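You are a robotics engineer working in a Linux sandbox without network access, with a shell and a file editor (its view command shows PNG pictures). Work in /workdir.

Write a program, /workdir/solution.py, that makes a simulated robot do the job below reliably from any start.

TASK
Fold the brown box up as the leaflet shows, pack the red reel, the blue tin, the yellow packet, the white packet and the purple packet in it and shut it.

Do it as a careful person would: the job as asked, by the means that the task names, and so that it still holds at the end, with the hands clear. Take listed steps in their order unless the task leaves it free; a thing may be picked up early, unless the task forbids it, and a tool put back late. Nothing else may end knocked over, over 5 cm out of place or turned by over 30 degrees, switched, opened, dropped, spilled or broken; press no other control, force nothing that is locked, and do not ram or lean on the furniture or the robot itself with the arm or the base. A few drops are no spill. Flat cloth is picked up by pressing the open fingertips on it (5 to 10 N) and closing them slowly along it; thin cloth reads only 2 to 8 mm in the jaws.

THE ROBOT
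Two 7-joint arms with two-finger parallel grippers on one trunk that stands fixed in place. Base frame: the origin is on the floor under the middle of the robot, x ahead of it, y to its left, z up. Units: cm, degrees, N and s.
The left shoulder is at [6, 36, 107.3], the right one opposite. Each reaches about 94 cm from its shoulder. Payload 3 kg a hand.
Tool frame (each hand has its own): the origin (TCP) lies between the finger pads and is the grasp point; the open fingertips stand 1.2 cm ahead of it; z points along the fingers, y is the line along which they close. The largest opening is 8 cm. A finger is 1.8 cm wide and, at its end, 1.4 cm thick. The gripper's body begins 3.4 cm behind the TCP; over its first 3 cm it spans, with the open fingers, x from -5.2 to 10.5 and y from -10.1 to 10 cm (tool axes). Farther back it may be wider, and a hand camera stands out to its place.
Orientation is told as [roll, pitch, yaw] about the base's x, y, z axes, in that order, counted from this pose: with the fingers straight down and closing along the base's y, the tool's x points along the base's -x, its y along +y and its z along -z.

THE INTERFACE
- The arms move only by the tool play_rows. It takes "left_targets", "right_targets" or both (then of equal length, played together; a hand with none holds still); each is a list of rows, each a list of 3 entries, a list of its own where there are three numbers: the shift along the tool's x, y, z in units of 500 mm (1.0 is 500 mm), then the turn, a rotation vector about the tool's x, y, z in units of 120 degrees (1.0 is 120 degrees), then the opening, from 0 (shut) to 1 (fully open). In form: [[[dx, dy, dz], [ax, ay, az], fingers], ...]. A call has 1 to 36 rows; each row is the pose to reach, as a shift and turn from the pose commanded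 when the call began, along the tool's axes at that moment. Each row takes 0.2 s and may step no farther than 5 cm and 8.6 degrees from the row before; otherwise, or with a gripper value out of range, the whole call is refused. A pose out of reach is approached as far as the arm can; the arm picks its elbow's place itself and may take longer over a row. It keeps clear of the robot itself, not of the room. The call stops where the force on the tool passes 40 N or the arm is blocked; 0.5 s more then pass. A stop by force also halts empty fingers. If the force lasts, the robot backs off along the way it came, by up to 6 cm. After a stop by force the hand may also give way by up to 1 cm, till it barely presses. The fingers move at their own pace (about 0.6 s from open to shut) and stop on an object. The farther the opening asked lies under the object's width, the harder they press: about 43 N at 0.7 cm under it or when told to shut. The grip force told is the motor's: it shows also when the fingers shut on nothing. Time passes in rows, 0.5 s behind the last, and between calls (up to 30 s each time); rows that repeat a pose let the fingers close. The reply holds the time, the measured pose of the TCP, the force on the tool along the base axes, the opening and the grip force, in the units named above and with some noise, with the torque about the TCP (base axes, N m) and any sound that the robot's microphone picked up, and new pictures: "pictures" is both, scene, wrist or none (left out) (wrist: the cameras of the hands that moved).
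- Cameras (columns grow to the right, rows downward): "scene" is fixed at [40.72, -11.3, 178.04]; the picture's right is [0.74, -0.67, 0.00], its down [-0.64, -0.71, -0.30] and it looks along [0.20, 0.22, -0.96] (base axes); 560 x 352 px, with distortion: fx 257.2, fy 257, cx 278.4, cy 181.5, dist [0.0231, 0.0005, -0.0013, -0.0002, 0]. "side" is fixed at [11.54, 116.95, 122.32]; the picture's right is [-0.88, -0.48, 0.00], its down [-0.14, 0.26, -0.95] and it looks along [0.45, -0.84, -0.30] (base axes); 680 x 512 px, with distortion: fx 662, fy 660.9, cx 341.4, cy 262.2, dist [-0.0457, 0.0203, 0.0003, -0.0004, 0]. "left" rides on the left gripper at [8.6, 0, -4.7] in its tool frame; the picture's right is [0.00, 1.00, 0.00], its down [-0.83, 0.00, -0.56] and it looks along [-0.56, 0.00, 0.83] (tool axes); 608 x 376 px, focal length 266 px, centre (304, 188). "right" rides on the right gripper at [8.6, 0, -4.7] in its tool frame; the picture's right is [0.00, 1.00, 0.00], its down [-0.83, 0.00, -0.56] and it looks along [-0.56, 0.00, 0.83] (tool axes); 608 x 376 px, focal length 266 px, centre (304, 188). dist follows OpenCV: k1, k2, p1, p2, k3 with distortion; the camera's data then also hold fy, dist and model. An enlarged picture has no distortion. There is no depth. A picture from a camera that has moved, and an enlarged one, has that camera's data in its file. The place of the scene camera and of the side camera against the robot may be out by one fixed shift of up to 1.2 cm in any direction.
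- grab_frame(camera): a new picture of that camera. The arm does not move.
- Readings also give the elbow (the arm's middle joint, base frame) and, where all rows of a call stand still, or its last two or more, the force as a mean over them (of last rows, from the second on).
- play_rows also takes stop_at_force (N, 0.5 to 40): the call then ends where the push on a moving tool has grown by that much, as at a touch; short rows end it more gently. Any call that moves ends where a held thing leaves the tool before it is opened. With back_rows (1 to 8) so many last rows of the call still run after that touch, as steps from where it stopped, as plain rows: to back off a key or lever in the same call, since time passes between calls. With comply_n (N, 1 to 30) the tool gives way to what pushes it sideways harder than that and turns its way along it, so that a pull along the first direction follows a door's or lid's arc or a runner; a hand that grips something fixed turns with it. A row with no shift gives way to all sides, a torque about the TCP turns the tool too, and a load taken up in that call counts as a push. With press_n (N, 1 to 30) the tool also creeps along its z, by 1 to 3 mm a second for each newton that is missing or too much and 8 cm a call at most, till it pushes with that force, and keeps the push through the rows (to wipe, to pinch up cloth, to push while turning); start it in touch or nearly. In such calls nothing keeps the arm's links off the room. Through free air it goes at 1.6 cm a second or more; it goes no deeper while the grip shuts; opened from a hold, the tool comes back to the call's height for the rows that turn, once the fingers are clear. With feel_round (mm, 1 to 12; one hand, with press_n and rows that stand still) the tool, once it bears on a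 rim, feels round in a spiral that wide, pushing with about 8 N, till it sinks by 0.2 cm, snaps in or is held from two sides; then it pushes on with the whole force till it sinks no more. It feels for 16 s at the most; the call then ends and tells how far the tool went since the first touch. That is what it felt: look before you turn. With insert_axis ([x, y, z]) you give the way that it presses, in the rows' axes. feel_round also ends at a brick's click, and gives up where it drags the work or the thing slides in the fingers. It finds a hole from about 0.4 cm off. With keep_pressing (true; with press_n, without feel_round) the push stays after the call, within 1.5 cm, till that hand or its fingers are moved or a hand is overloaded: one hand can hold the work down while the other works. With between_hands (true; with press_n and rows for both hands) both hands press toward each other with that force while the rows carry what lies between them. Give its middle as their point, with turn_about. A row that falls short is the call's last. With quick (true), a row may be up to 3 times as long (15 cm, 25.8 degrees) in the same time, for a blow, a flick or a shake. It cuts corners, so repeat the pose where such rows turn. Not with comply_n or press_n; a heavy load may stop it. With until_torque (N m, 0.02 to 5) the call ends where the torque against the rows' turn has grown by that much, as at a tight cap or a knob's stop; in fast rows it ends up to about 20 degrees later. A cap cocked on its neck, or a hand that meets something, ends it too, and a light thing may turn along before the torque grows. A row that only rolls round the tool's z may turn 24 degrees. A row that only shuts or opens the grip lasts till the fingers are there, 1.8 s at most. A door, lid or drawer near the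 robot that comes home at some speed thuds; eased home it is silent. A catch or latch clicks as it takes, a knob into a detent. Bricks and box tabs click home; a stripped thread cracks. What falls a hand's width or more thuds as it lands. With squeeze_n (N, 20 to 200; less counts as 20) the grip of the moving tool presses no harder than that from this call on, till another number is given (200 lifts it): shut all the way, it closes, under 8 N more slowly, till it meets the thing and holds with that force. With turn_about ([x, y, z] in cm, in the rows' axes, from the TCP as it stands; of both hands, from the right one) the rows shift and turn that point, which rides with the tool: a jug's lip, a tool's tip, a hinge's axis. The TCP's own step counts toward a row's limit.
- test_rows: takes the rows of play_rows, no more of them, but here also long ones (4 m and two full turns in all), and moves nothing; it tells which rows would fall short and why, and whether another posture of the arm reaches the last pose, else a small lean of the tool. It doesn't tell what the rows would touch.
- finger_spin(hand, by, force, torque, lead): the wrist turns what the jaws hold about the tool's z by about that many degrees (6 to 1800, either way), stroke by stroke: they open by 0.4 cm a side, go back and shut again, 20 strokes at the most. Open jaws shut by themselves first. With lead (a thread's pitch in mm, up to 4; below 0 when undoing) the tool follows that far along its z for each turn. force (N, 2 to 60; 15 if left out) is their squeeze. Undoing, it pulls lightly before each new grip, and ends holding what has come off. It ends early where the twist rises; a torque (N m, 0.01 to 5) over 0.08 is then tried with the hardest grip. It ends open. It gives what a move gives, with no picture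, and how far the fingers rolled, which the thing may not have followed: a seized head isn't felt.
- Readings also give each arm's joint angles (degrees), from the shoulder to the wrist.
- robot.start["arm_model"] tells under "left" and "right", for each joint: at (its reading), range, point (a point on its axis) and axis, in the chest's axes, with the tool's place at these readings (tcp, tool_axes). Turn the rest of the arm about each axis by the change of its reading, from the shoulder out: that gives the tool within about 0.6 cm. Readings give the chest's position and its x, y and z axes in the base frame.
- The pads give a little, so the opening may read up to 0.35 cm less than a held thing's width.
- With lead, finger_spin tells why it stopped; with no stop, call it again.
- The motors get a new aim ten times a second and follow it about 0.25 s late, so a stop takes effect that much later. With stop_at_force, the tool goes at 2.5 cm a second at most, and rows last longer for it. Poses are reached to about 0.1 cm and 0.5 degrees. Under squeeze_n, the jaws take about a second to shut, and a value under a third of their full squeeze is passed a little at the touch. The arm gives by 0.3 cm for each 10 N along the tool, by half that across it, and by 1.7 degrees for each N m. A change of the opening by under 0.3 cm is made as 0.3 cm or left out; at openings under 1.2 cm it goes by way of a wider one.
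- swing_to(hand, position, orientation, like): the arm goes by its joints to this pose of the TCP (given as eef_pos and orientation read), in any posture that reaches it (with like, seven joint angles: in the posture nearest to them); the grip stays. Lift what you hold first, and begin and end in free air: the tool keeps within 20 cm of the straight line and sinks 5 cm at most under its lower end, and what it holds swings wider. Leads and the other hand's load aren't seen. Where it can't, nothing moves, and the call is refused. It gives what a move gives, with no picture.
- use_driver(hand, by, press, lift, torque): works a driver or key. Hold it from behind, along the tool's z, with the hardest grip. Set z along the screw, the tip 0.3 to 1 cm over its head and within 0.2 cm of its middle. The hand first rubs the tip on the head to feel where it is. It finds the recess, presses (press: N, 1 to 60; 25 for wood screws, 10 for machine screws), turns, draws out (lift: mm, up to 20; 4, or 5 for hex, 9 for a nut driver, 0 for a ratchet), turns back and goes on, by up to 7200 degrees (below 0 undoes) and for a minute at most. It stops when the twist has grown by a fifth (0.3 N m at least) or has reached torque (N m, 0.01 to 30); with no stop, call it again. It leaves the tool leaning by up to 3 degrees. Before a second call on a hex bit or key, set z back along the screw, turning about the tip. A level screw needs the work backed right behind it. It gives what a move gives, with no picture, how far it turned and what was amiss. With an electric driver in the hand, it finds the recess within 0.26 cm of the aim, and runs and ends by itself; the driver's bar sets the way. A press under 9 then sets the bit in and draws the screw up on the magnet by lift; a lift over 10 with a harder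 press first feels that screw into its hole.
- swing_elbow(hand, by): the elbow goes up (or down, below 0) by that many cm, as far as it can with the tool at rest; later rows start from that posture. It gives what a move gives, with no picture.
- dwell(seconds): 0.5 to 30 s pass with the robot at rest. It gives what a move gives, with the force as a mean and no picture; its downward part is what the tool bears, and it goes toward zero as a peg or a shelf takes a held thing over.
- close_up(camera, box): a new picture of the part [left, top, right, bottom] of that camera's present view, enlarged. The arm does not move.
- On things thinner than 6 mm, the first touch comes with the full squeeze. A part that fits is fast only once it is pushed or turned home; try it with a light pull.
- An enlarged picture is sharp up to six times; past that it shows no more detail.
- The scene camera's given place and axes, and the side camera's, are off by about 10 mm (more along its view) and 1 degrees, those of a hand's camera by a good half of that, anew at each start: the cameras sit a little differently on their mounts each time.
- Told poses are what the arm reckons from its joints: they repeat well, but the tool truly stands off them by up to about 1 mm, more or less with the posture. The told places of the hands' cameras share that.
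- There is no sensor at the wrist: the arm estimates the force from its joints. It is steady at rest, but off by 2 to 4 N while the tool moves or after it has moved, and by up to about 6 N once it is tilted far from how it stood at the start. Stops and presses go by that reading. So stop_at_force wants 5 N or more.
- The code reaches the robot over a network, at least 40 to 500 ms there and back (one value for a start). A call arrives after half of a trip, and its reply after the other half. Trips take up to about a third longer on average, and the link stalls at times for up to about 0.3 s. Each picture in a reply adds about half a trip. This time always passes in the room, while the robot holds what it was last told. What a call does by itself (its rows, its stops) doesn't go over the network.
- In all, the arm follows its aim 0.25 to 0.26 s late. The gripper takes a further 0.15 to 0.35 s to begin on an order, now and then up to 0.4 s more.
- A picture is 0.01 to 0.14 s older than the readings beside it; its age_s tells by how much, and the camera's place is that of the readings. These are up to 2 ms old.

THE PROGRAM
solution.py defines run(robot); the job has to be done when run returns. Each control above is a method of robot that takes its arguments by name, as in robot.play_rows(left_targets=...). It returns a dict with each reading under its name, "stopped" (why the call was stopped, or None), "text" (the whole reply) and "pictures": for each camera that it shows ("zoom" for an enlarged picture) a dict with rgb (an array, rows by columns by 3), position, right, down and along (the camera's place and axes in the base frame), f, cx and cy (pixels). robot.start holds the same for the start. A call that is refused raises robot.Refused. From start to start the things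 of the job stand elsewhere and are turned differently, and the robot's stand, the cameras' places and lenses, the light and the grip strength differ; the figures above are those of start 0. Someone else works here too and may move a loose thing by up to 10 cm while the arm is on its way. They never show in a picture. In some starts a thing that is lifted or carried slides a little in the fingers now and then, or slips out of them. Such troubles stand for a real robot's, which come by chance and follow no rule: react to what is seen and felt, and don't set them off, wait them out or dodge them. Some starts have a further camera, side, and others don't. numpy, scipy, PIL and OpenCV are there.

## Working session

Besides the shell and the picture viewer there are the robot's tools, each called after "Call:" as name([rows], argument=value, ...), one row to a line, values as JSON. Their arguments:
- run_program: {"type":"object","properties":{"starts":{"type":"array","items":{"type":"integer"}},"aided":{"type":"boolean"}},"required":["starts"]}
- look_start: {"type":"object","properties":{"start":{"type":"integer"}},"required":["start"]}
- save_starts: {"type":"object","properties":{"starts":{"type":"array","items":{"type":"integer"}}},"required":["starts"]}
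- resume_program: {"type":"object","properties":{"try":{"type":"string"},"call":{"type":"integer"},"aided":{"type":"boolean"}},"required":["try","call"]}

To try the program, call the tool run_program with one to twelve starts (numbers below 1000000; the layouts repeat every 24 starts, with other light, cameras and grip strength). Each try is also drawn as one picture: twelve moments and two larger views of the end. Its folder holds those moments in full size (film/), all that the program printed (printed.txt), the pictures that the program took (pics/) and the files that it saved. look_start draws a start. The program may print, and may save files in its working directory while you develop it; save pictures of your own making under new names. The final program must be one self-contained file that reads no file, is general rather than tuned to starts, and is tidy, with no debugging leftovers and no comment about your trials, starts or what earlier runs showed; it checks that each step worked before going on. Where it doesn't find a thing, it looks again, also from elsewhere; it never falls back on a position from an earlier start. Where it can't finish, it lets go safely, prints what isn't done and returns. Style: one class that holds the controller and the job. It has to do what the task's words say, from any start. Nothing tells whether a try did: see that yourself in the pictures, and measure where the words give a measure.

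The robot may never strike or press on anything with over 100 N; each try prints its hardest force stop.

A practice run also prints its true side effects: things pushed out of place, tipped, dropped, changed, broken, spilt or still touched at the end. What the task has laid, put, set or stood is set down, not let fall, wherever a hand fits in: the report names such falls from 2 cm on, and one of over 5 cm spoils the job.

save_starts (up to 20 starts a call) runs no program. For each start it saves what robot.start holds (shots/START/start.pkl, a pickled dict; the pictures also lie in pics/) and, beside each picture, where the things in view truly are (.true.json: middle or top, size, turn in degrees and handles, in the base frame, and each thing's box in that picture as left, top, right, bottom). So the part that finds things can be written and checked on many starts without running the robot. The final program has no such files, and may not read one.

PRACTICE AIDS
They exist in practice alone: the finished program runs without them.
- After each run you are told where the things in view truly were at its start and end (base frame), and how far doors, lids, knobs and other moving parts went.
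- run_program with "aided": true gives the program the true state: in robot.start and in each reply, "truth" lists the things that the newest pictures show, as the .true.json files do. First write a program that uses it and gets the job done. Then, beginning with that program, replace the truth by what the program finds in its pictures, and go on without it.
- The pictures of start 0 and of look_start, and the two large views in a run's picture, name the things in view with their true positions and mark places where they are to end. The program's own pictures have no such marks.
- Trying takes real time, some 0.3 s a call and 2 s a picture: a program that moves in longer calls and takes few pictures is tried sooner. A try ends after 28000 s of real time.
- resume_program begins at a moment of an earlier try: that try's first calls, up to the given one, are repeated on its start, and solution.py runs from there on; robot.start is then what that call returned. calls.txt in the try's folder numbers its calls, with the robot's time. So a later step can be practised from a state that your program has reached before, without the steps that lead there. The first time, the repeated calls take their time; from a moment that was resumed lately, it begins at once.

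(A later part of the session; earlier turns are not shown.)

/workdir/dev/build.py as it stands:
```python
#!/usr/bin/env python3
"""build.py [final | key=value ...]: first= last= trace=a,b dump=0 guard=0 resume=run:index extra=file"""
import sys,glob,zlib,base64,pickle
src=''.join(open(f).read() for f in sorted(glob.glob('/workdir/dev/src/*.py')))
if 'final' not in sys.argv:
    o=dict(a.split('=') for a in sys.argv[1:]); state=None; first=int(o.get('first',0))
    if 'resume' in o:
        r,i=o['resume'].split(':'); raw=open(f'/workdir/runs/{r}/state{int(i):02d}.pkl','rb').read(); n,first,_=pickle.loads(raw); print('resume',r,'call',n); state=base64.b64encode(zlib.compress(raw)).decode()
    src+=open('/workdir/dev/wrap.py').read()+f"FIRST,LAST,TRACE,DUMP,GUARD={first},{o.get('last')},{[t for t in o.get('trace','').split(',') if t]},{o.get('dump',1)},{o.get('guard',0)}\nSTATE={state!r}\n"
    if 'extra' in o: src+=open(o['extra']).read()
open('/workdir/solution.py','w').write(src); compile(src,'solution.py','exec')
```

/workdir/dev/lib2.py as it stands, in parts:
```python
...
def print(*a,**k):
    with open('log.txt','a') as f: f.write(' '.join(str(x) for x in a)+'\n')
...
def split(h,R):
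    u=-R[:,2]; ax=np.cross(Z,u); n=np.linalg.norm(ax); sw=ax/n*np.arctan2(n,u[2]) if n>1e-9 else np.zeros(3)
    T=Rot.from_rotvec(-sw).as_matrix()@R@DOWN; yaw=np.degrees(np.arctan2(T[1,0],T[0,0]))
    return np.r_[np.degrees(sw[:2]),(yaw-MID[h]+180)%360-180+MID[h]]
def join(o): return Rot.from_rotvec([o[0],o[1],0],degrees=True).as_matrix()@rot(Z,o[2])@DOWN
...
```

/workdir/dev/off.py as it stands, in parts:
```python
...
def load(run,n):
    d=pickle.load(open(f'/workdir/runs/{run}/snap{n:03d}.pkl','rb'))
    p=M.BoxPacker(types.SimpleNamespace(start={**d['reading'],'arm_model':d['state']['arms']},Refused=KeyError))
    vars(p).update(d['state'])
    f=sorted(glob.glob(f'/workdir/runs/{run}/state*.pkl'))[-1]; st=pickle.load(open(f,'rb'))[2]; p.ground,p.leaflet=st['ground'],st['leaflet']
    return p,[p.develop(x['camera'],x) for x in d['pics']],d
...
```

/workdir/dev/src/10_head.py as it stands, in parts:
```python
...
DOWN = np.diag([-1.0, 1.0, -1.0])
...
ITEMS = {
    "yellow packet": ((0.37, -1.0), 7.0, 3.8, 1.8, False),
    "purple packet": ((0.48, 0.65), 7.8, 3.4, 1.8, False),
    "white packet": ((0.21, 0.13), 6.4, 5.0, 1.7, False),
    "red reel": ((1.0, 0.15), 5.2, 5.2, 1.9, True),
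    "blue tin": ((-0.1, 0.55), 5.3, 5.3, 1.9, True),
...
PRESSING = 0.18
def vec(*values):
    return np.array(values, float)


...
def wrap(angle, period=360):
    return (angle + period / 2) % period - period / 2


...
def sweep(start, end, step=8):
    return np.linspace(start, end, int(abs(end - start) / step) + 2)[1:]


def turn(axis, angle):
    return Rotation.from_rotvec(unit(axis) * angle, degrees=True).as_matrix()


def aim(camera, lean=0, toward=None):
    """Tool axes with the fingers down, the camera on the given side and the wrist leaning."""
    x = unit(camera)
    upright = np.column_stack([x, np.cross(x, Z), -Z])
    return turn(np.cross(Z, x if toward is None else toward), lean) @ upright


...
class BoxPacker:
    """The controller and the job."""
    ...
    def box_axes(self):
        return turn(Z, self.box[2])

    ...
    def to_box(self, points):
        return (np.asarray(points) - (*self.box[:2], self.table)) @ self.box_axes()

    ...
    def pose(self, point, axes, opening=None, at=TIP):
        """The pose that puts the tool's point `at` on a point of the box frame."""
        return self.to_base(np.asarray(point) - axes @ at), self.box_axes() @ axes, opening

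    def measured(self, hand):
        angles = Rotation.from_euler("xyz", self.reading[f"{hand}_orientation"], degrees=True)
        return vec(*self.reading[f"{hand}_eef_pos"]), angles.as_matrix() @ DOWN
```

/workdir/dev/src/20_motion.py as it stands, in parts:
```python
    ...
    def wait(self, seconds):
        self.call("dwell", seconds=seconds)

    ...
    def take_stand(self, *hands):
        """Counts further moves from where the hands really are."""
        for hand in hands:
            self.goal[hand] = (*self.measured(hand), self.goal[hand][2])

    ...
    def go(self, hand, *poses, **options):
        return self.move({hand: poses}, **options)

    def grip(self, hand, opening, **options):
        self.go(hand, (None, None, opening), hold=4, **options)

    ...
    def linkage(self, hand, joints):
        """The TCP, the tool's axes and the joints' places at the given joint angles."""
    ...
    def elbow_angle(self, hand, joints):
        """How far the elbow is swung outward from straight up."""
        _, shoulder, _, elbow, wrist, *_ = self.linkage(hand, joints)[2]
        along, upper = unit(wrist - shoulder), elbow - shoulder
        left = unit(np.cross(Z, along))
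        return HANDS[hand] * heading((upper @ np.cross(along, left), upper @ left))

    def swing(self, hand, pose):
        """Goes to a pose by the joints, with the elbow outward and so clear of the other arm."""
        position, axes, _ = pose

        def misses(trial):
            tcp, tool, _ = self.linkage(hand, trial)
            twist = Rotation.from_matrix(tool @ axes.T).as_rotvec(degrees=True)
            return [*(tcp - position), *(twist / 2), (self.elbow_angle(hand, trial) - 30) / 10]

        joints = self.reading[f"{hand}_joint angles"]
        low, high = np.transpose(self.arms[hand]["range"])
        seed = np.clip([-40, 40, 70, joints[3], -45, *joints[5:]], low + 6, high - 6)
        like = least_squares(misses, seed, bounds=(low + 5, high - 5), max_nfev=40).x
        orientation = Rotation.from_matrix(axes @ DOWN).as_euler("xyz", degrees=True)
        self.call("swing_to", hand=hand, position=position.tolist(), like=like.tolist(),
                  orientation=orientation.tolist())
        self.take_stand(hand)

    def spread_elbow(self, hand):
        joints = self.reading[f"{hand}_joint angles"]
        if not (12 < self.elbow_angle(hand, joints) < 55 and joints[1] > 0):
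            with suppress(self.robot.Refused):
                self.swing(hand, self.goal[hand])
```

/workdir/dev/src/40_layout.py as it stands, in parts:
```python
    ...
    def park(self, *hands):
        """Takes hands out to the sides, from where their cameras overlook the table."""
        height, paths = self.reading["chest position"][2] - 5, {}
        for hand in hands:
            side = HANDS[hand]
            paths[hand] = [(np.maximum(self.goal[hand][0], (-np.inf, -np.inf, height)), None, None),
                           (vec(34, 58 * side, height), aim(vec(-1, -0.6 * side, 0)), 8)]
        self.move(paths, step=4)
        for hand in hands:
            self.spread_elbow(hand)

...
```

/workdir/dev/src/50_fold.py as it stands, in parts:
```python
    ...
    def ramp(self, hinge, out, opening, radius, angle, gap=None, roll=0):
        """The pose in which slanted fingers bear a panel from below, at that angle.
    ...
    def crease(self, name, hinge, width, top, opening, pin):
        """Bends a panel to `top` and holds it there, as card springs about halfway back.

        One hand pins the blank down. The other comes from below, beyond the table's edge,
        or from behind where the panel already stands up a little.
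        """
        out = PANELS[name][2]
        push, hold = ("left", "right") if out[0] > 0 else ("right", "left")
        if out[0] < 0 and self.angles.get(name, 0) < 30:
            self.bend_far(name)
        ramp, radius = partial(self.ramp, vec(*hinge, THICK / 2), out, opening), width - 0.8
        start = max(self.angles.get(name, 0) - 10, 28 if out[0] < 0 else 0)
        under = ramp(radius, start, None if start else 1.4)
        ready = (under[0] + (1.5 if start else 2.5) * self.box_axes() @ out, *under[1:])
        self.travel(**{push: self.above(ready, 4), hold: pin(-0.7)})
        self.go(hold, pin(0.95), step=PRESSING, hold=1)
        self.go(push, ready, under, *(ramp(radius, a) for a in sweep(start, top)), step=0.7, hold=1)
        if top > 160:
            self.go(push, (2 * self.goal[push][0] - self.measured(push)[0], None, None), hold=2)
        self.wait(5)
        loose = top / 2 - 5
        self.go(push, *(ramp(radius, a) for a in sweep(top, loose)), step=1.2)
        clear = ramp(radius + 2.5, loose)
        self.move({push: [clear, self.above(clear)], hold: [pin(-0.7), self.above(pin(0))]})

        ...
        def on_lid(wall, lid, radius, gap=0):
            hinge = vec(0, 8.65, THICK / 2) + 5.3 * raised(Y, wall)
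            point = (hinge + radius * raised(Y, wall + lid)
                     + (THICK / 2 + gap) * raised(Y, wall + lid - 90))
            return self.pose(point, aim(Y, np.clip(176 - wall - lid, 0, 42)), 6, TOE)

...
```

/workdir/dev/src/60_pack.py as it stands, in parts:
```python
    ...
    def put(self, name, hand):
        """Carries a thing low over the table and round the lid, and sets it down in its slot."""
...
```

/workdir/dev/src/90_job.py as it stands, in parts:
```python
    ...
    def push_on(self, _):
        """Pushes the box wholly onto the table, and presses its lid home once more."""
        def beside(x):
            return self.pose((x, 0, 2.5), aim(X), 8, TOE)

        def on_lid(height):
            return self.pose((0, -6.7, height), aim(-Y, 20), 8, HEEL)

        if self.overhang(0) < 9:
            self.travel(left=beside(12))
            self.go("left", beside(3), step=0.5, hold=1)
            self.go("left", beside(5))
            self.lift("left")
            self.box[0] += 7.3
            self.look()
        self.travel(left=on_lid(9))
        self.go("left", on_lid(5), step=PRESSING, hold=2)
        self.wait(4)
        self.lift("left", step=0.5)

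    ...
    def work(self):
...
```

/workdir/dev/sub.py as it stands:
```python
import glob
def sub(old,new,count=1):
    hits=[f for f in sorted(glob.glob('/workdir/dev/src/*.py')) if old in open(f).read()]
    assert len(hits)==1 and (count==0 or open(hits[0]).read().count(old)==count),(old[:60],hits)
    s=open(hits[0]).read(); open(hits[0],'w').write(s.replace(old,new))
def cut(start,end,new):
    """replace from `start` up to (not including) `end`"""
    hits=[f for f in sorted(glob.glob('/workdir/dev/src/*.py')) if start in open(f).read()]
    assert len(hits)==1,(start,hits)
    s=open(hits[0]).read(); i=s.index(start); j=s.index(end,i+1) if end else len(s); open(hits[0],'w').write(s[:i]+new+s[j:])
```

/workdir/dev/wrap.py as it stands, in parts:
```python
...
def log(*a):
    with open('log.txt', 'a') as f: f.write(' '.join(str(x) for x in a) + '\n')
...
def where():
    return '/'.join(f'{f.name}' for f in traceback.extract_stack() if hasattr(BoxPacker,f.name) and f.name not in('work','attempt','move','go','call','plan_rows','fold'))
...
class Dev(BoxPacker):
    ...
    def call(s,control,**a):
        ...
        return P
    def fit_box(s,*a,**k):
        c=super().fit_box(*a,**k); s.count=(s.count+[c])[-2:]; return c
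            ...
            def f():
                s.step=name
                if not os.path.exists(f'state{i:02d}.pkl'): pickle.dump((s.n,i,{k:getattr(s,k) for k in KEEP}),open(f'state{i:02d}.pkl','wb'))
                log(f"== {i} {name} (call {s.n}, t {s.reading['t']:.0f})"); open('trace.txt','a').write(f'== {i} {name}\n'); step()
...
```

```bash
cd /workdir && cat > /tmp/e.py <<'E'
import sys; sys.path.insert(0,'/workdir/dev')
from sub import *
cut('''    def swing(self, hand, pose):''','''    def spread_elbow''','''    def posture(self, hand, pose):
        """Joint angles for a pose, with the elbow outward and so clear of the other arm.

        The shoulder has two ways to one posture. The one that reaches farther forward is taken,
        unless the tool would stray far on the way to it.
        """
        joints = self.reading[f"{hand}_joint angles"]
        low, high = np.transpose(self.arms[hand]["range"])
        line = np.linspace(self.measured(hand)[0], pose[0], 7)

        def misses(trial):
            tcp, tool, _ = self.linkage(hand, trial)
            twist = Rotation.from_matrix(tool @ pose[1].T).as_rotvec(degrees=True)
            return [*(tcp - pose[0]), *(twist / 2), (self.elbow_angle(hand, trial) - 30) / 10]

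        def straying(target):
            way = [self.linkage(hand, trial)[0] for trial in np.linspace(joints, target, 7)]
            return np.linalg.norm(way - line, axis=1).max()

        options = [least_squares(misses, np.clip(seed, low + 6, high - 6),
                                 bounds=(low + 5, high - 5), max_nfev=40).x
                   for seed in ([-60, 40, 80, joints[3], -45, *joints[5:]], joints)]
        return min(options, key=lambda target: max(straying(target), 15))

    def swing(self, hand, pose):
        orientation = Rotation.from_matrix(pose[1] @ DOWN).as_euler("xyz", degrees=True)
        self.call("swing_to", hand=hand, position=pose[0].tolist(),
                  orientation=orientation.tolist(), like=self.posture(hand, pose).tolist())
        self.take_stand(hand)

''')
sub('''(vec(34, 58 * side, height), aim(vec(-1, -0.6 * side, 0)), 8)]''','''(vec(48, 58 * side, height), aim(vec(-1, -0.6 * side, 0)), 8)]''')
sub('''        self.go(push, ready, under, *(ramp(radius, a) for a in sweep(start, top)), step=0.7, hold=1)
''','''        self.go(push, ready, under, *(ramp(radius, a) for a in sweep(start, top - 24)), step=0.7)
        self.go(push, *(ramp(radius, a) for a in sweep(top - 24, top)), step=0.3, hold=1)
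''')
sub('''on_lid(5), step=PRESSING''','''on_lid(5.7), step=PRESSING''')
E
python3 /tmp/e.py
python3 - <<'E'
s=open('/workdir/dev/wrap.py').read()
s=s.replace("    def fit_box(s,*a,**k):","""    def posture(s,h,pose):
        q=super().posture(h,pose); j=np.array(s.reading[h+'_joint angles']); D=np.array([s.linkage(h,t)[0] for t in np.linspace(j,q,9)])-np.linspace(s.measured(h)[0],pose[0],9)
        with open('swings.txt','a') as f: f.write(f"{np.linalg.norm(D,axis=1).max():.1f} sink {-D[:,2].min():.1f} #{s.n+1} {h[0]} {'/'.join(where().split('/')[-6:-2])} {j.round()[:4]} {q.round()[:4]}\\n")
        return q
    def fit_box(s,*a,**k):""",1)
open('/workdir/dev/wrap.py','w').write(s)
E
cat > dev/x_fault.py <<'E'

def MAIN(d):
    rng=np.random.default_rng(int(abs(d.T['brown box']['centre'][0]*1000+d.T['brown box']['centre'][1]*10)))
    drops=set(rng.choice(list(ITEMS),2,replace=False)); aborts={'shut the box':int(rng.integers(4,11))}
    aborts[str(rng.choice(['fold the front','fold the back','fold the far wing']))]=int(rng.integers(6,14))
    log('  FAULTS !',drops,aborts); go=d.go; put=d.put; cnt={}
    def go2(h,*p,**k):
        w=where()
        if d.step in aborts and not any(x in w for x in('look','lay_out','withdraw')):
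            cnt[d.step]=cnt.get(d.step,0)+1
            if cnt[d.step]==aborts[d.step]: raise RuntimeError('injected')
        return go(h,*p,**k)
    def put2(name,h):
        if name not in drops: return put(name,h)
        drops.discard(name); check=d.check_grip
        def drop(n,hh):
            d.check_grip=check; x,y=rng.uniform((-6,-4.5),(6,4.5)); A=d.box_axes().T@d.goal[h][1]
            go(h,d.pose((x,y,7.5),turn(Z,rng.uniform(-40,40))@A)); d.grip(h,8); d.wait(1); t=d.T[name]; log(f'  DROP ! {name} at {x:.1f},{y:.1f} ->',d.to_box(t['centre']).round(1),t['yaw'],t['tilt']); raise RuntimeError('dropped')
        d.check_grip=drop; put(name,h)
    d.go=go2; d.put=put2; d.work()
E
python3 dev/build.py dump=1 extra=dev/x_fault.py; python3 - <<'E'
import pickle,glob,numpy as np,sys,os
os.chdir('/workdir')
exec(''.join(open(f).read() for f in sorted(glob.glob('dev/src/*.py'))))
np.set_printoptions(suppress=True,linewidth=200,precision=0)
class R: start=pickle.load(open('shots/19/start.pkl','rb'))
b=BoxPacker(R)
for h,q in (('right',[-153,61,121,152,-50,77,33]),('right',[93,-29,-83,139,-38,52,-53]),('left',[116,-28,-92,133,-37,52,-42]),('right',[-30,-8,0,135,0,53,10]),('right',[30,-30,-50,136,-30,60,30])):
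    p,A,_=b.linkage(h,q); b.reading=dict(b.reading); b.reading[h+'_joint angles']=q; b.reading[h+'_eef_pos']=p
    t=b.posture(h,(p,A,8)); D=np.array([b.linkage(h,x)[0] for x in np.linspace(q,t,9)])-p; print(h,p,q,t,np.linalg.norm(D,axis=1).max().round(1))
E
```

```text
right [ 34. -58. 103.] [-153, 61, 121, 152, -50, 77, 33] [-159.   51.  125.  152.  -42.   70.   27.] 0.6
right [ 52. -28.  96.] [93, -29, -83, 139, -38, 52, -53] [-87.  29.  97. 139. -38.  52. -53.] 10.2
left [53. 17. 96.] [116, -28, -92, 133, -37, 52, -42] [-64.  29.  88. 133. -38.  53. -41.] 11.0
right [ 48. -60. 103.] [-30, -8, 0, 135, 0, 53, 10] [ 47. -29. -73. 133. -32.  60.  34.] 5.8
right [ 48. -56. 109.] [30, -30, -50, 136, -30, 60, 30] [ 34. -33. -53. 136. -33.  62.  32.] 0.0
```

```bash
cd /workdir && cat > /tmp/e.py <<'E'
import sys; sys.path.insert(0,'/workdir/dev')
from sub import *
cut('''        options = [least_squares(misses, np.clip(seed''','''    def swing(self''','''        def solve(seed, lowest):
            return least_squares(misses, np.clip(seed, lowest + 6, high - 6),
                                 bounds=(lowest + 5, high - 5), max_nfev=40)

        forward = solve([-80, 35, 90, joints[3], -45, *joints[5:]], low * (np.arange(7) != 1))
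        return min(forward, solve(joints, low),
                   key=lambda option: (option.cost > 1, max(straying(option.x), 15))).x

''')
E
python3 /tmp/e.py; python3 dev/build.py dump=1 extra=dev/x_fault.py; cat > /tmp/q.py <<'E'
import pickle,glob,numpy as np,sys,os
os.chdir('/workdir')
exec(''.join(open(f).read() for f in sorted(glob.glob('dev/src/*.py'))))
np.set_printoptions(suppress=True,linewidth=200,precision=0)
class R: start=pickle.load(open('shots/19/start.pkl','rb'))
b=BoxPacker(R)
for h,q in (('right',[-153,61,121,152,-50,77,33]),('right',[93,-29,-83,139,-38,52,-53]),('left',[116,-28,-92,133,-37,52,-42]),('right',[-30,-8,0,135,0,53,10]),('right',[30,-30,-50,136,-30,60,30]),('left',[20,50,-20,80,20,55,-30]),('left',[20,-40,-20,160,20,55,-30])):
    p,A,_=b.linkage(h,q); b.reading=dict(b.reading); b.reading[h+'_joint angles']=q; b.reading[h+'_eef_pos']=p
    t=b.posture(h,(p,A,8)); D=np.array([b.linkage(h,x)[0] for x in np.linspace(q,t,9)])-p; print(h,p,q,t,np.linalg.norm(D,axis=1).max().round(1))
E
python3 /tmp/q.py; python3 dev/dry.py 0 1 2>&1 | tail -3 | cut -c1-150
```

```text
right [ 34. -58. 103.] [-153, 61, 121, 152, -50, 77, 33] [-159.   51.  125.  152.  -42.   70.   27.] 0.6
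right [ 52. -28.  96.] [93, -29, -83, 139, -38, 52, -53] [-87.  29.  97. 139. -38.  52. -53.] 10.2
left [53. 17. 96.] [116, -28, -92, 133, -37, 52, -42] [-64.  29.  88. 133. -38.  53. -41.] 11.0
right [ 48. -60. 103.] [-30, -8, 0, 135, 0, 53, 10] [-133.   29.  107.  133.  -32.   60.   34.] 11.9
right [ 48. -56. 109.] [30, -30, -50, 136, -30, 60, 30] [ 34. -33. -53. 136. -33.  62.  32.] 0.0
left [78. 29. 84.] [20, 50, -20, 80, 20, 55, -30] [-22.  55.  37.  79. -35.  59.  -3.] 5.9
left [ 40.  29. 105.] [20, -40, -20, 160, 20, 55, -30] [ 36. -46. -36. 161.   5.  52. -18.] 0.3
   #297 ! push_on/lift: click
   #298 ! look/look/travel: click
The box is folded, packed and shut.
```

Call:
run_program(starts=[48,49,51,53,56,59], aided=true)

```text
start 48: the program crashed; ended at 1061 s after 440 calls; force stops 0; side effects: parcel on the floor; parcel pins on the floor; parcel elastic on the floor; parcel flap is still touched; parcel elastic was dropped, not set down; purple packet was let fall 70 cm into its place; picture: runs/077_start48/film.png
truly, at the start (base frame, cm): brown box middle [69.6, 10.1, 74.1], turned 175.0 degrees; red reel middle [62.9, 38.1, 74.9], turned 107.0 degrees; brown box inside top [69.6, 10.0, 74.3], turned 175.0 degrees; blue tin middle [69.4, 46.6, 74.9], turned -63.0 degrees; yellow packet middle [90.2, 44.8, 74.9], turned -4.0 degrees; white packet middle [72.2, -33.8, 74.8], turned 98.0 degrees; purple packet middle [60.4, -32.3, 74.9], turned 20.0 degrees; brown box right lid wing middle [56.0, -11.2, 74.1], turned to 0.0 degrees (shut 90.0, open 0.0); brown box lid flap middle [66.8, -22.2, 74.1], turned to 0.0 degrees (shut 90.0, open 0.0); brown box lid middle [67.7, -11.9, 74.1], turned to 0.0 degrees (shut 90.0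, open 0.0); brown box back wall middle [68.6, -1.1, 74.1], turned to -0.0 degrees (shut 90.0, open 0.0); brown box right back ear middle [55.9, 0.0, 74.1], turned to 0.0 degrees (shut 90.0, open 0.0); brown box left lid wing middle [79.4, -13.3, 74.1], turned to 0.0 degrees (shut 90.0, open 0.0); brown box right front ear middle [57.8, 22.4, 74.1], turned to -0.0 degrees (shut 90.0, open 0.0); brown box right side middle [56.8, 11.2, 74.1], turned to 0.0 degrees (shut 90.0, open 0.0); brown box left back ear middle [81.4, -2.2, 74.1], turned to 0.0 degrees (shut 90.0, open 0.0)
truly, at the end (base frame, cm): brown box middle [24.0, 26.4, 10.3], turned -41.0 degrees; red reel middle [62.9, 38.1, 74.9], turned 107.0 degrees; brown box inside top [23.8, 26.3, 10.4], turned -41.0 degrees; blue tin middle [69.4, 46.6, 74.9], turned -63.0 degrees; yellow packet middle [24.5, 14.8, 0.9], turned 45.0 degrees; white packet middle [72.2, -33.8, 74.8], turned 98.0 degrees; purple packet middle [37.0, 10.7, 0.9], turned 60.0 degrees; leaflet middle [95.5, 4.5, 87.3], turned -98.0 degrees
truly, parts that move: brown box right lid wing turns from 90 (shut) to 0 (open) degrees: 0 at the start, 0 to 159.9 on the way, 94.4 at the end; brown box lid flap turns from 90 (shut) to 0 (open) degrees: 0 at the start, 0 to 133.4 on the way, 77.6 at the end; brown box lid turns from 90 (shut) to 0 (open) degrees: 0 at the start, -1.9 to 11.8 on the way, -0.3 at the end; brown box back wall turns from 90 (shut) to 0 (open) degrees: -0 at the start, -0 to 89.3 on the way, 38.2 at the end; brown box right back ear turns from 90 (shut) to 0 (open) degrees: 0 at the start, -25.7 to 161.6 on the way, 94.7 at the end; brown box left lid wing turns from 90 (shut) to 0 (open) degrees: 0 at the start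, 0 to 163.6 on the way, 96.8 at the end; brown box right front ear turns from 90 (shut) to 0 (open) degrees: -0 at the start, -25.7 to 140.6 on the way, 89.6 at the end; brown box right side turns from 90 (shut) to 0 (open) degrees: 0 at the start, 0 to 145.5 on the way, 89.3 at the end
Traceback (most recent call last):
  File "solution.py", line 1545, in run
    try: MAIN(d)
         ~~~~^^^
  File "solution.py", line 1570, in MAIN
    d.go=go2; d.put=put2; d.work()
                          ~~~~~~^^
  File "solution.py", line 1426, in work
    self.attempt(step)
    ~~~~~~~~~~~~^^^^^^
  File "solution.py", line 1416, in attempt
    return step()
  File "solution.py", line 1538, in f
    log(f"== {i} {name} (call {s.n}, t {s.reading['t']:.0f})"); open('trace.txt','a').write(f'== {i} {name}\n'); step()
                                                                                                                 ~~~~^^
  File "solution.py", line 1323, in pack
    self.bring(name)
    ~~~~~~~~~~^^^^^^
  File "solution.py", line 1313, in bring
    self.stow(name, np.zeros(self.grid(cell=1).shape[:2], bool))
    ~~~~~~~~~^^^^^^^^^^^^^^^^^^^^^^^^^^^^^^^^^^^^^^^^^^^^^^^^^^^
  File "solution.py", line 960, in stow
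    if self.under(name, self.handy(name) & ~taken):
       ~~~~~~~~~~^^^^^^^^^^^^^^^^^^^^^^^^^^^^^^^^^
  File "solution.py", line 866, in under
    return area[row, column]
           ~~~~^^^^^^^^^^^^^
IndexError: index 95 is out of bounds for axis 0 with size 95

start 49: the program crashed; ended at 1490 s after 574 calls; force stops 1, the hardest at 41 N; side effects: blue tin was let fall 5 cm into its place; picture: runs/077_start49/film.png
truly, at the start (base frame, cm): brown box middle [69.3, -9.6, 74.1], turned -171.0 degrees; red reel middle [74.8, 30.7, 74.9], turned -60.0 degrees; brown box inside top [69.3, -9.8, 74.3], turned -171.0 degrees; blue tin middle [56.8, 18.6, 74.9], turned 160.0 degrees; yellow packet middle [74.1, 18.8, 74.9], turned 111.0 degrees; white packet middle [60.7, -52.4, 74.8], turned 4.0 degrees; purple packet middle [78.6, -60.8, 74.9], turned 29.0 degrees; brown box right lid wing middle [61.2, -33.7, 74.1], turned to 0.0 degrees (shut 90.0, open 0.0); brown box right back ear middle [58.4, -22.7, 74.1], turned to 0.0 degrees (shut 90.0, open 0.0); brown box inner wall middle [66.7, 7.4, 74.1], turned to -0.0 degrees (shut 90.0, open 0.0); brown box lid middle [72.7, -31.5, 74.1], turned to 0.0 degrees (shut 90.0, open 0.0); brown box lid flap middle [74.3, -41.7, 74.1], turned to 0.0 degrees (shut 90.0, open 0.0); brown box wall top middle [67.1, 4.5, 74.1], turned to -0.0 degrees (shut 90.0, open 0.0); brown box front wall middle [67.6, 1.6, 74.1], turned to -0.0 degrees (shut 90.0, open 0.0); brown box back wall middle [71.1, -20.8, 74.1], turned to -0.0 degrees (shut 90.0, open 0.0); brown box right front ear middle [54.9, -0.5, 74.1], turned to -0.0 degrees (shut 90.0, open 0.0)
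truly, at the end (base frame, cm): brown box middle [54.8, 1.0, 74.1], turned 179.0 degrees; red reel middle [58.8, -3.3, 75.2], turned -101.0 degrees; brown box inside top [54.8, 0.9, 74.3], turned 179.0 degrees; blue tin middle [57.4, 1.4, 77.1], turned 119.0 degrees; yellow packet middle [49.7, 4.2, 75.2], turned 89.0 degrees; white packet middle [55.0, 2.8, 75.1], turned 89.0 degrees; purple packet middle [60.1, 3.7, 75.2], turned 89.0 degrees; brown box lid flap middle [54.3, -24.3, 88.7], turned to 79.0 degrees (shut 90.0, open 0.0); brown box left lid wing middle [63.8, -17.9, 83.9], turned to 97.8 degrees (shut 90.0, open 0.0); brown box lid middle [54.4, -18.6, 82.0], turned to -0.9 degrees (shut 90.0, open 0.0); brown box right lid wing middle [44.9, -17.5, 83.9], turned to 95.4 degrees (shut 90.0, open 0.0); brown box wall top middle [55.0, 9.4, 79.5], turned to 89.9 degrees (shut 90.0, open 0.0); brown box front wall middle [55.0, 9.7, 76.8], turned to 89.5 degrees (shut 90.0, open 0.0); brown box left front ear middle [62.1, 9.2, 76.8], turned to 89.6 degrees (shut 90.0, open 0.0); brown box inner wall middle [55.0, 9.0, 76.8], turned to 89.3 degrees (shut 90.0, open 0.0); brown box back wall middle [54.6, -9.8, 75.7], turned to 36.3 degrees (shut 90.0, open 0.0)
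truly, parts that move: brown box right lid wing turns from 90 (shut) to 0 (open) degrees: 0 at the start, 0 to 161.6 on the way, 95.4 at the end; brown box right back ear turns from 90 (shut) to 0 (open) degrees: 0 at the start, -25.2 to 161 on the way, 93.7 at the end; brown box inner wall turns from 90 (shut) to 0 (open) degrees: -0 at the start, -0 to 108.8 on the way, 89.3 at the end; brown box lid turns from 90 (shut) to 0 (open) degrees: 0 at the start, -1.8 to 11.8 on the way, -0.9 at the end; brown box lid flap turns from 90 (shut) to 0 (open) degrees: 0 at the start, 0 to 135.3 on the way, 79 at the end; brown box wall top turns from 90 (shut) to 0 (open) degrees: -0 at the start, -0 to 98 on the way, 89.9 at the end; brown box front wall turns from 90 (shut) to 0 (open) degrees: -0 at the start, -0.3 to 90.7 on the way, 89.5 at the end; brown box back wall turns from 90 (shut) to 0 (open) degrees: -0 at the start, -0 to 90.6 on the way, 36.3 at the end
Traceback (most recent call last):
  File "solution.py", line 1545, in run
    try: MAIN(d)
         ~~~~^^^
  File "solution.py", line 1570, in MAIN
    d.go=go2; d.put=put2; d.work()
                          ~~~~~~^^
  File "solution.py", line 1426, in work
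    self.attempt(step)
    ~~~~~~~~~~~~^^^^^^
  File "solution.py", line 1416, in attempt
    return step()
  File "solution.py", line 1538, in f
    log(f"== {i} {name} (call {s.n}, t {s.reading['t']:.0f})"); open('trace.txt','a').write(f'== {i} {name}\n'); step()
                                                                                                                 ~~~~^^
  File "solution.py", line 1323, in pack
    self.bring(name)
    ~~~~~~~~~~^^^^^^
  File "solution.py", line 1313, in bring
    self.stow(name, np.zeros(self.grid(cell=1).shape[:2], bool))
    ~~~~~~~~~^^^^^^^^^^^^^^^^^^^^^^^^^^^^^^^^^^^^^^^^^^^^^^^^^^^
  File "solution.py", line 960, in stow
    if self.under(name, self.handy(name) & ~taken):
       ~~~~~~~~~~^^^^^^^^^^^^^^^^^^^^^^^^^^^^^^^^^
  File "solution.py", line 866, in under
    return area[row, column]
           ~~~~^^^^^^^^^^^^^
IndexError: index 95 is out of bounds for axis 0 with size 95

start 51: the program crashed; ended at 955 s after 405 calls; force stops 2, the hardest at 40 N; side effects: parcel elastic was dropped, not set down; purple packet was let fall 6 cm into its place; picture: runs/077_start51/film.png
truly, at the start (base frame, cm): brown box middle [62.9, 11.7, 74.1], turned 154.0 degrees; red reel middle [63.2, 49.9, 74.9], turned -84.0 degrees; brown box inside top [62.9, 11.6, 74.3], turned 154.0 degrees; blue tin middle [52.8, 36.6, 74.9], turned -113.0 degrees; yellow packet middle [83.8, 41.9, 74.9], turned -116.0 degrees; white packet middle [67.5, -44.5, 74.8], turned 16.0 degrees; purple packet middle [67.7, -23.5, 74.9], turned -171.0 degrees; brown box lid flap middle [48.9, -17.6, 74.1], turned to 0.0 degrees (shut 90.0, open 0.0); brown box right front ear middle [56.3, 27.4, 74.1], turned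 to -0.0 degrees (shut 90.0, open 0.0); brown box right side middle [51.4, 17.2, 74.1], turned to 0.0 degrees (shut 90.0, open 0.0); brown box lid middle [53.4, -8.2, 74.1], turned to -0.0 degrees (shut 90.0, open 0.0); brown box left lid wing middle [63.8, -13.6, 74.1], turned to 0.0 degrees (shut 90.0, open 0.0); brown box right lid wing middle [42.6, -3.5, 74.1], turned to 0.0 degrees (shut 90.0, open 0.0); brown box right back ear middle [46.5, 7.1, 74.1], turned to 0.0 degrees (shut 90.0, open 0.0); brown box back wall middle [58.0, 1.5, 74.1], turned to -0.0 degrees (shut 90.0, open 0.0); brown box front wall middle [67.8, 21.9, 74.1], turned to -0.0 degrees (shut 90.0, open 0.0)
truly, at the end (base frame, cm): brown box middle [50.5, 1.9, 74.1], turned -180.0 degrees; red reel middle [63.2, 49.9, 74.9], turned -84.0 degrees; brown box inside top [50.5, 1.8, 74.3], turned -180.0 degrees; blue tin middle [52.8, 36.6, 74.9], turned -113.0 degrees; yellow packet middle [45.5, 4.5, 75.2], turned -89.0 degrees; white packet middle [67.5, -44.5, 74.8], turned 16.0 degrees; purple packet middle [54.0, -1.8, 75.2], turned -110.0 degrees; brown box lid flap middle [50.6, -22.5, 89.7], turned to 79.0 degrees (shut 90.0, open 0.0)
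truly, parts that move: brown box lid flap turns from 90 (shut) to 0 (open) degrees: 0 at the start, 0 to 135.9 on the way, 79 at the end; brown box right front ear turns from 90 (shut) to 0 (open) degrees: -0 at the start, -24.7 to 143.8 on the way, 89.6 at the end; brown box right side turns from 90 (shut) to 0 (open) degrees: 0 at the start, 0 to 145.1 on the way, 89.3 at the end; brown box lid turns from 90 (shut) to 0 (open) degrees: -0 at the start, -2.6 to 11.8 on the way, -0.2 at the end; brown box left lid wing turns from 90 (shut) to 0 (open) degrees: 0 at the start, 0 to 159.8 on the way, 94.2 at the end; brown box right lid wing turns from 90 (shut) to 0 (open) degrees: 0 at the start, 0 to 160.2 on the way, 94.3 at the end; brown box right back ear turns from 90 (shut) to 0 (open) degrees: 0 at the start, -24.6 to 164.1 on the way, 96.2 at the end; brown box back wall turns from 90 (shut) to 0 (open) degrees: -0 at the start, -0 to 90.5 on the way, 39 at the end
Traceback (most recent call last):
  File "solution.py", line 1545, in run
    try: MAIN(d)
         ~~~~^^^
  File "solution.py", line 1570, in MAIN
    d.go=go2; d.put=put2; d.work()
                          ~~~~~~^^
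  File "solution.py", line 1426, in work
    self.attempt(step)
    ~~~~~~~~~~~~^^^^^^
  File "solution.py", line 1416, in attempt
    return step()
  File "solution.py", line 1538, in f
    log(f"== {i} {name} (call {s.n}, t {s.reading['t']:.0f})"); open('trace.txt','a').write(f'== {i} {name}\n'); step()
                                                                                                                 ~~~~^^
  File "solution.py", line 1323, in pack
    self.bring(name)
    ~~~~~~~~~~^^^^^^
  File "solution.py", line 1313, in bring
    self.stow(name, np.zeros(self.grid(cell=1).shape[:2], bool))
    ~~~~~~~~~^^^^^^^^^^^^^^^^^^^^^^^^^^^^^^^^^^^^^^^^^^^^^^^^^^^
  File "solution.py", line 960, in stow
    if self.under(name, self.handy(name) & ~taken):
       ~~~~~~~~~~^^^^^^^^^^^^^^^^^^^^^^^^^^^^^^^^^
  File "solution.py", line 866, in under
    return area[row, column]
           ~~~~^^^^^^^^^^^^^
IndexError: index 95 is out of bounds for axis 0 with size 95

start 53: the program crashed; ended at 947 s after 406 calls; force stops 1, the hardest at 43 N; side effects: none; picture: runs/077_start53/film.png
truly, at the start (base frame, cm): brown box middle [62.3, -7.5, 74.1], turned -164.0 degrees; red reel middle [76.2, 18.7, 74.9], turned -156.0 degrees; brown box inside top [62.4, -7.7, 74.3], turned -164.0 degrees; blue tin middle [85.2, 23.4, 74.9], turned -127.0 degrees; yellow packet middle [54.5, 33.5, 74.9], turned 17.0 degrees; white packet middle [73.6, -56.6, 74.8], turned -136.0 degrees; purple packet middle [61.3, -57.2, 74.9], turned -104.0 degrees; brown box right lid wing middle [57.1, -32.3, 74.1], turned to 0.0 degrees (shut 90.0, open 0.0); brown box right back ear middle [53.1, -21.8, 74.1], turned to 0.0 degrees (shut 90.0, open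 0.0); brown box lid middle [68.3, -28.8, 74.1], turned to 0.0 degrees (shut 90.0, open 0.0); brown box right side middle [50.0, -11.0, 74.1], turned to 0.0 degrees (shut 90.0, open 0.0); brown box back wall middle [65.4, -18.4, 74.1], turned to -0.0 degrees (shut 90.0, open 0.0); brown box lid flap middle [71.1, -38.7, 74.1], turned to 0.0 degrees (shut 90.0, open 0.0); brown box inner wall middle [57.6, 9.1, 74.1], turned to -0.0 degrees (shut 90.0, open 0.0); brown box wall top middle [58.4, 6.3, 74.1], turned to -0.0 degrees (shut 90.0, open 0.0); brown box front wall middle [59.2, 3.4, 74.1], turned to -0.0 degrees (shut 90.0, open 0.0)
truly, at the end (base frame, cm): brown box middle [50.5, 2.3, 74.1], turned 179.0 degrees; red reel middle [76.2, 18.7, 74.9], turned -156.0 degrees; brown box inside top [50.5, 2.1, 74.3], turned 179.0 degrees; blue tin middle [80.8, 27.6, 74.9], turned -127.0 degrees; yellow packet middle [45.4, 5.1, 75.2], turned -91.0 degrees; white packet middle [45.5, 6.6, 78.6], turned -126.0 degrees; purple packet middle [55.7, 4.9, 75.2], turned -91.0 degrees; brown box lid flap middle [50.1, -22.5, 89.3], turned to 78.3 degrees (shut 90.0, open 0.0)
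truly, parts that move: brown box right lid wing turns from 90 (shut) to 0 (open) degrees: 0 at the start, 0 to 159.9 on the way, 94.1 at the end; brown box right back ear turns from 90 (shut) to 0 (open) degrees: 0 at the start, -25.1 to 161.1 on the way, 94 at the end; brown box lid turns from 90 (shut) to 0 (open) degrees: 0 at the start, -1.8 to 11.7 on the way, -0.2 at the end; brown box right side turns from 90 (shut) to 0 (open) degrees: 0 at the start, 0 to 145.3 on the way, 89.4 at the end; brown box back wall turns from 90 (shut) to 0 (open) degrees: -0 at the start, -0 to 90.6 on the way, 37.8 at the end; brown box lid flap turns from 90 (shut) to 0 (open) degrees: 0 at the start, 0 to 134.8 on the way, 78.3 at the end; brown box inner wall turns from 90 (shut) to 0 (open) degrees: -0 at the start, -0 to 109.4 on the way, 88.9 at the end; brown box wall top turns from 90 (shut) to 0 (open) degrees: -0 at the start, -0 to 98.4 on the way, 90.3 at the end
Traceback (most recent call last):
  File "solution.py", line 1545, in run
    try: MAIN(d)
         ~~~~^^^
  File "solution.py", line 1570, in MAIN
    d.go=go2; d.put=put2; d.work()
                          ~~~~~~^^
  File "solution.py", line 1426, in work
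    self.attempt(step)
    ~~~~~~~~~~~~^^^^^^
  File "solution.py", line 1416, in attempt
    return step()
  File "solution.py", line 1538, in f
    log(f"== {i} {name} (call {s.n}, t {s.reading['t']:.0f})"); open('trace.txt','a').write(f'== {i} {name}\n'); step()
                                                                                                                 ~~~~^^
  File "solution.py", line 1323, in pack
    self.bring(name)
    ~~~~~~~~~~^^^^^^
  File "solution.py", line 1313, in bring
    self.stow(name, np.zeros(self.grid(cell=1).shape[:2], bool))
    ~~~~~~~~~^^^^^^^^^^^^^^^^^^^^^^^^^^^^^^^^^^^^^^^^^^^^^^^^^^^
  File "solution.py", line 960, in stow
    if self.under(name, self.handy(name) & ~taken):
       ~~~~~~~~~~^^^^^^^^^^^^^^^^^^^^^^^^^^^^^^^^^
  File "solution.py", line 866, in under
    return area[row, column]
           ~~~~^^^^^^^^^^^^^
IndexError: index 95 is out of bounds for axis 0 with size 95

start 56: the program ran to its end; ended at 1523 s after 669 calls; force stops 3, the hardest at 42 N; side effects: none; picture: runs/077_start56/film.png
truly, at the start (base frame, cm): brown box middle [61.9, 3.7, 74.1], turned -153.0 degrees; red reel middle [60.6, 33.4, 74.9], turned -113.0 degrees; brown box inside top [62.0, 3.6, 74.3], turned -153.0 degrees; blue tin middle [72.0, 31.1, 74.9], turned 172.0 degrees; yellow packet middle [79.8, 27.8, 74.9], turned 117.0 degrees; white packet middle [53.6, -22.0, 74.8], turned -155.0 degrees; purple packet middle [59.4, -37.6, 74.9], turned -49.0 degrees; brown box right lid wing middle [61.5, -21.6, 74.1], turned to 0.0 degrees (shut 90.0, open 0.0); brown box right back ear middle [55.5, -12.1, 74.1], turned to 0.0 degrees (shut 90.0, open 0.0); brown box inner wall middle [54.1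, 19.1, 74.1], turned to -0.0 degrees (shut 90.0, open 0.0); brown box lid middle [71.8, -16.1, 74.1], turned to 0.0 degrees (shut 90.0, open 0.0); brown box wall top middle [55.4, 16.5, 74.1], turned to -0.0 degrees (shut 90.0, open 0.0); brown box lid flap middle [76.5, -25.3, 74.1], turned to 0.0 degrees (shut 90.0, open 0.0); brown box front wall middle [56.8, 13.8, 74.1], turned to -0.0 degrees (shut 90.0, open 0.0); brown box back wall middle [67.0, -6.4, 74.1], turned to -0.0 degrees (shut 90.0, open 0.0); brown box left front ear middle [68.3, 19.5, 74.1], turned to -0.0 degrees (shut 90.0, open 0.0)
truly, at the end (base frame, cm): brown box middle [50.2, -1.2, 74.1], turned -177.0 degrees; red reel middle [54.5, -4.1, 75.2], turned -145.0 degrees; brown box inside top [50.3, -1.4, 74.3], turned -177.0 degrees; blue tin middle [45.9, -4.0, 75.2], turned 127.0 degrees; yellow packet middle [43.8, 2.7, 75.2], turned 93.0 degrees; white packet middle [50.3, 1.2, 75.1], turned -88.0 degrees; purple packet middle [56.0, 2.9, 75.2], turned -88.0 degrees
truly, parts that move: brown box right lid wing turns from 90 (shut) to 0 (open) degrees: 0 at the start, 0 to 159.8 on the way, 93 at the end; brown box right back ear turns from 90 (shut) to 0 (open) degrees: 0 at the start, -24.9 to 164.1 on the way, 92.3 at the end; brown box inner wall turns from 90 (shut) to 0 (open) degrees: -0 at the start, -0 to 109.6 on the way, 87.2 at the end; brown box lid turns from 90 (shut) to 0 (open) degrees: 0 at the start, -1.7 to 86.7 on the way, 83.8 at the end; brown box wall top turns from 90 (shut) to 0 (open) degrees: -0 at the start, -0 to 98.4 on the way, 92.1 at the end; brown box lid flap turns from 90 (shut) to 0 (open) degrees: 0 at the start, 0 to 135.1 on the way,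 92.3 at the end; brown box front wall turns from 90 (shut) to 0 (open) degrees: -0 at the start, -0 to 90.5 on the way, 89.5 at the end; brown box back wall turns from 90 (shut) to 0 (open) degrees: -0 at the start, -0 to 90.6 on the way, 87 at the end
Stopped, as a hand was stopped. Not done: shut the box, push the box onto the table.

start 59: the program ran to its end; ended at 1462 s after 586 calls; force stops 4, the hardest at 44 N; side effects: parcel chalk was dropped, not set down; white packet was let fall 5 cm into its place; picture: runs/077_start59/film.png
truly, at the start (base frame, cm): brown box middle [64.5, 11.7, 74.1], turned 176.0 degrees; red reel middle [70.8, 39.1, 74.9], turned 61.0 degrees; brown box inside top [64.5, 11.5, 74.3], turned 176.0 degrees; blue tin middle [50.8, 50.3, 74.9], turned -101.0 degrees; yellow packet middle [84.8, 42.5, 74.9], turned 101.0 degrees; white packet middle [73.2, -29.2, 74.8], turned -129.0 degrees; purple packet middle [55.2, -41.6, 74.9], turned 6.0 degrees; brown box right lid wing middle [51.4, -10.0, 74.1], turned to 0.0 degrees (shut 90.0, open 0.0); brown box right back ear middle [51.1, 1.2, 74.1], turned to 0.0 degrees (shut 90.0, open 0.0); brown box lid middle [63.2, -10.4, 74.1], turned to 0.0 degrees (shut 90.0, open 0.0); brown box right front ear middle [52.5, 23.7, 74.1], turned to -0.0 degrees (shut 90.0, open 0.0); brown box back wall middle [63.8, 0.4, 74.1], turned to -0.0 degrees (shut 90.0, open 0.0); brown box inner wall middle [65.6, 28.9, 74.1], turned to -0.0 degrees (shut 90.0, open 0.0); brown box lid flap middle [62.5, -20.7, 74.1], turned to 0.0 degrees (shut 90.0, open 0.0); brown box wall top middle [65.4, 26.0, 74.1], turned to -0.0 degrees (shut 90.0, open 0.0); brown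 box right side middle [51.7, 12.5, 74.1], turned to 0.0 degrees (shut 90.0, open 0.0)
truly, at the end (base frame, cm): brown box middle [50.6, 0.9, 74.1], turned 174.0 degrees; red reel middle [54.1, -3.1, 76.2], turned 13.0 degrees; brown box inside top [50.6, 0.7, 74.3], turned 174.0 degrees; blue tin middle [44.0, -3.5, 75.2], turned -149.0 degrees; yellow packet middle [46.2, 5.3, 75.2], turned 89.0 degrees; white packet middle [49.0, -2.0, 75.1], turned 111.0 degrees; purple packet middle [56.1, 3.4, 75.2], turned 84.0 degrees
truly, parts that move: brown box right lid wing turns from 90 (shut) to 0 (open) degrees: 0 at the start, 0 to 158.6 on the way, 91.7 at the end; brown box right back ear turns from 90 (shut) to 0 (open) degrees: 0 at the start, -25.3 to 172 on the way, 91.3 at the end; brown box lid turns from 90 (shut) to 0 (open) degrees: 0 at the start, -1.7 to 87.5 on the way, 83.8 at the end; brown box right front ear turns from 90 (shut) to 0 (open) degrees: -0 at the start, -25.3 to 143.3 on the way, 89.6 at the end; brown box back wall turns from 90 (shut) to 0 (open) degrees: -0 at the start, -0 to 90.7 on the way, 87 at the end; brown box inner wall turns from 90 (shut) to 0 (open) degrees: -0 at the start, -0 to 109.1 on the way, 89.6 at the end; brown box lid flap turns from 90 (shut) to 0 (open) degrees: 0 at the start, 0 to 135.7 on the way, 92.3 at the end; brown box wall top turns from 90 (shut) to 0 (open) degrees: -0 at the start, -0.1 to 98.3 on the way, 89.7 at the end
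Stopped, as a hand was stopped. Not done: shut the box, push the box onto the table.
```

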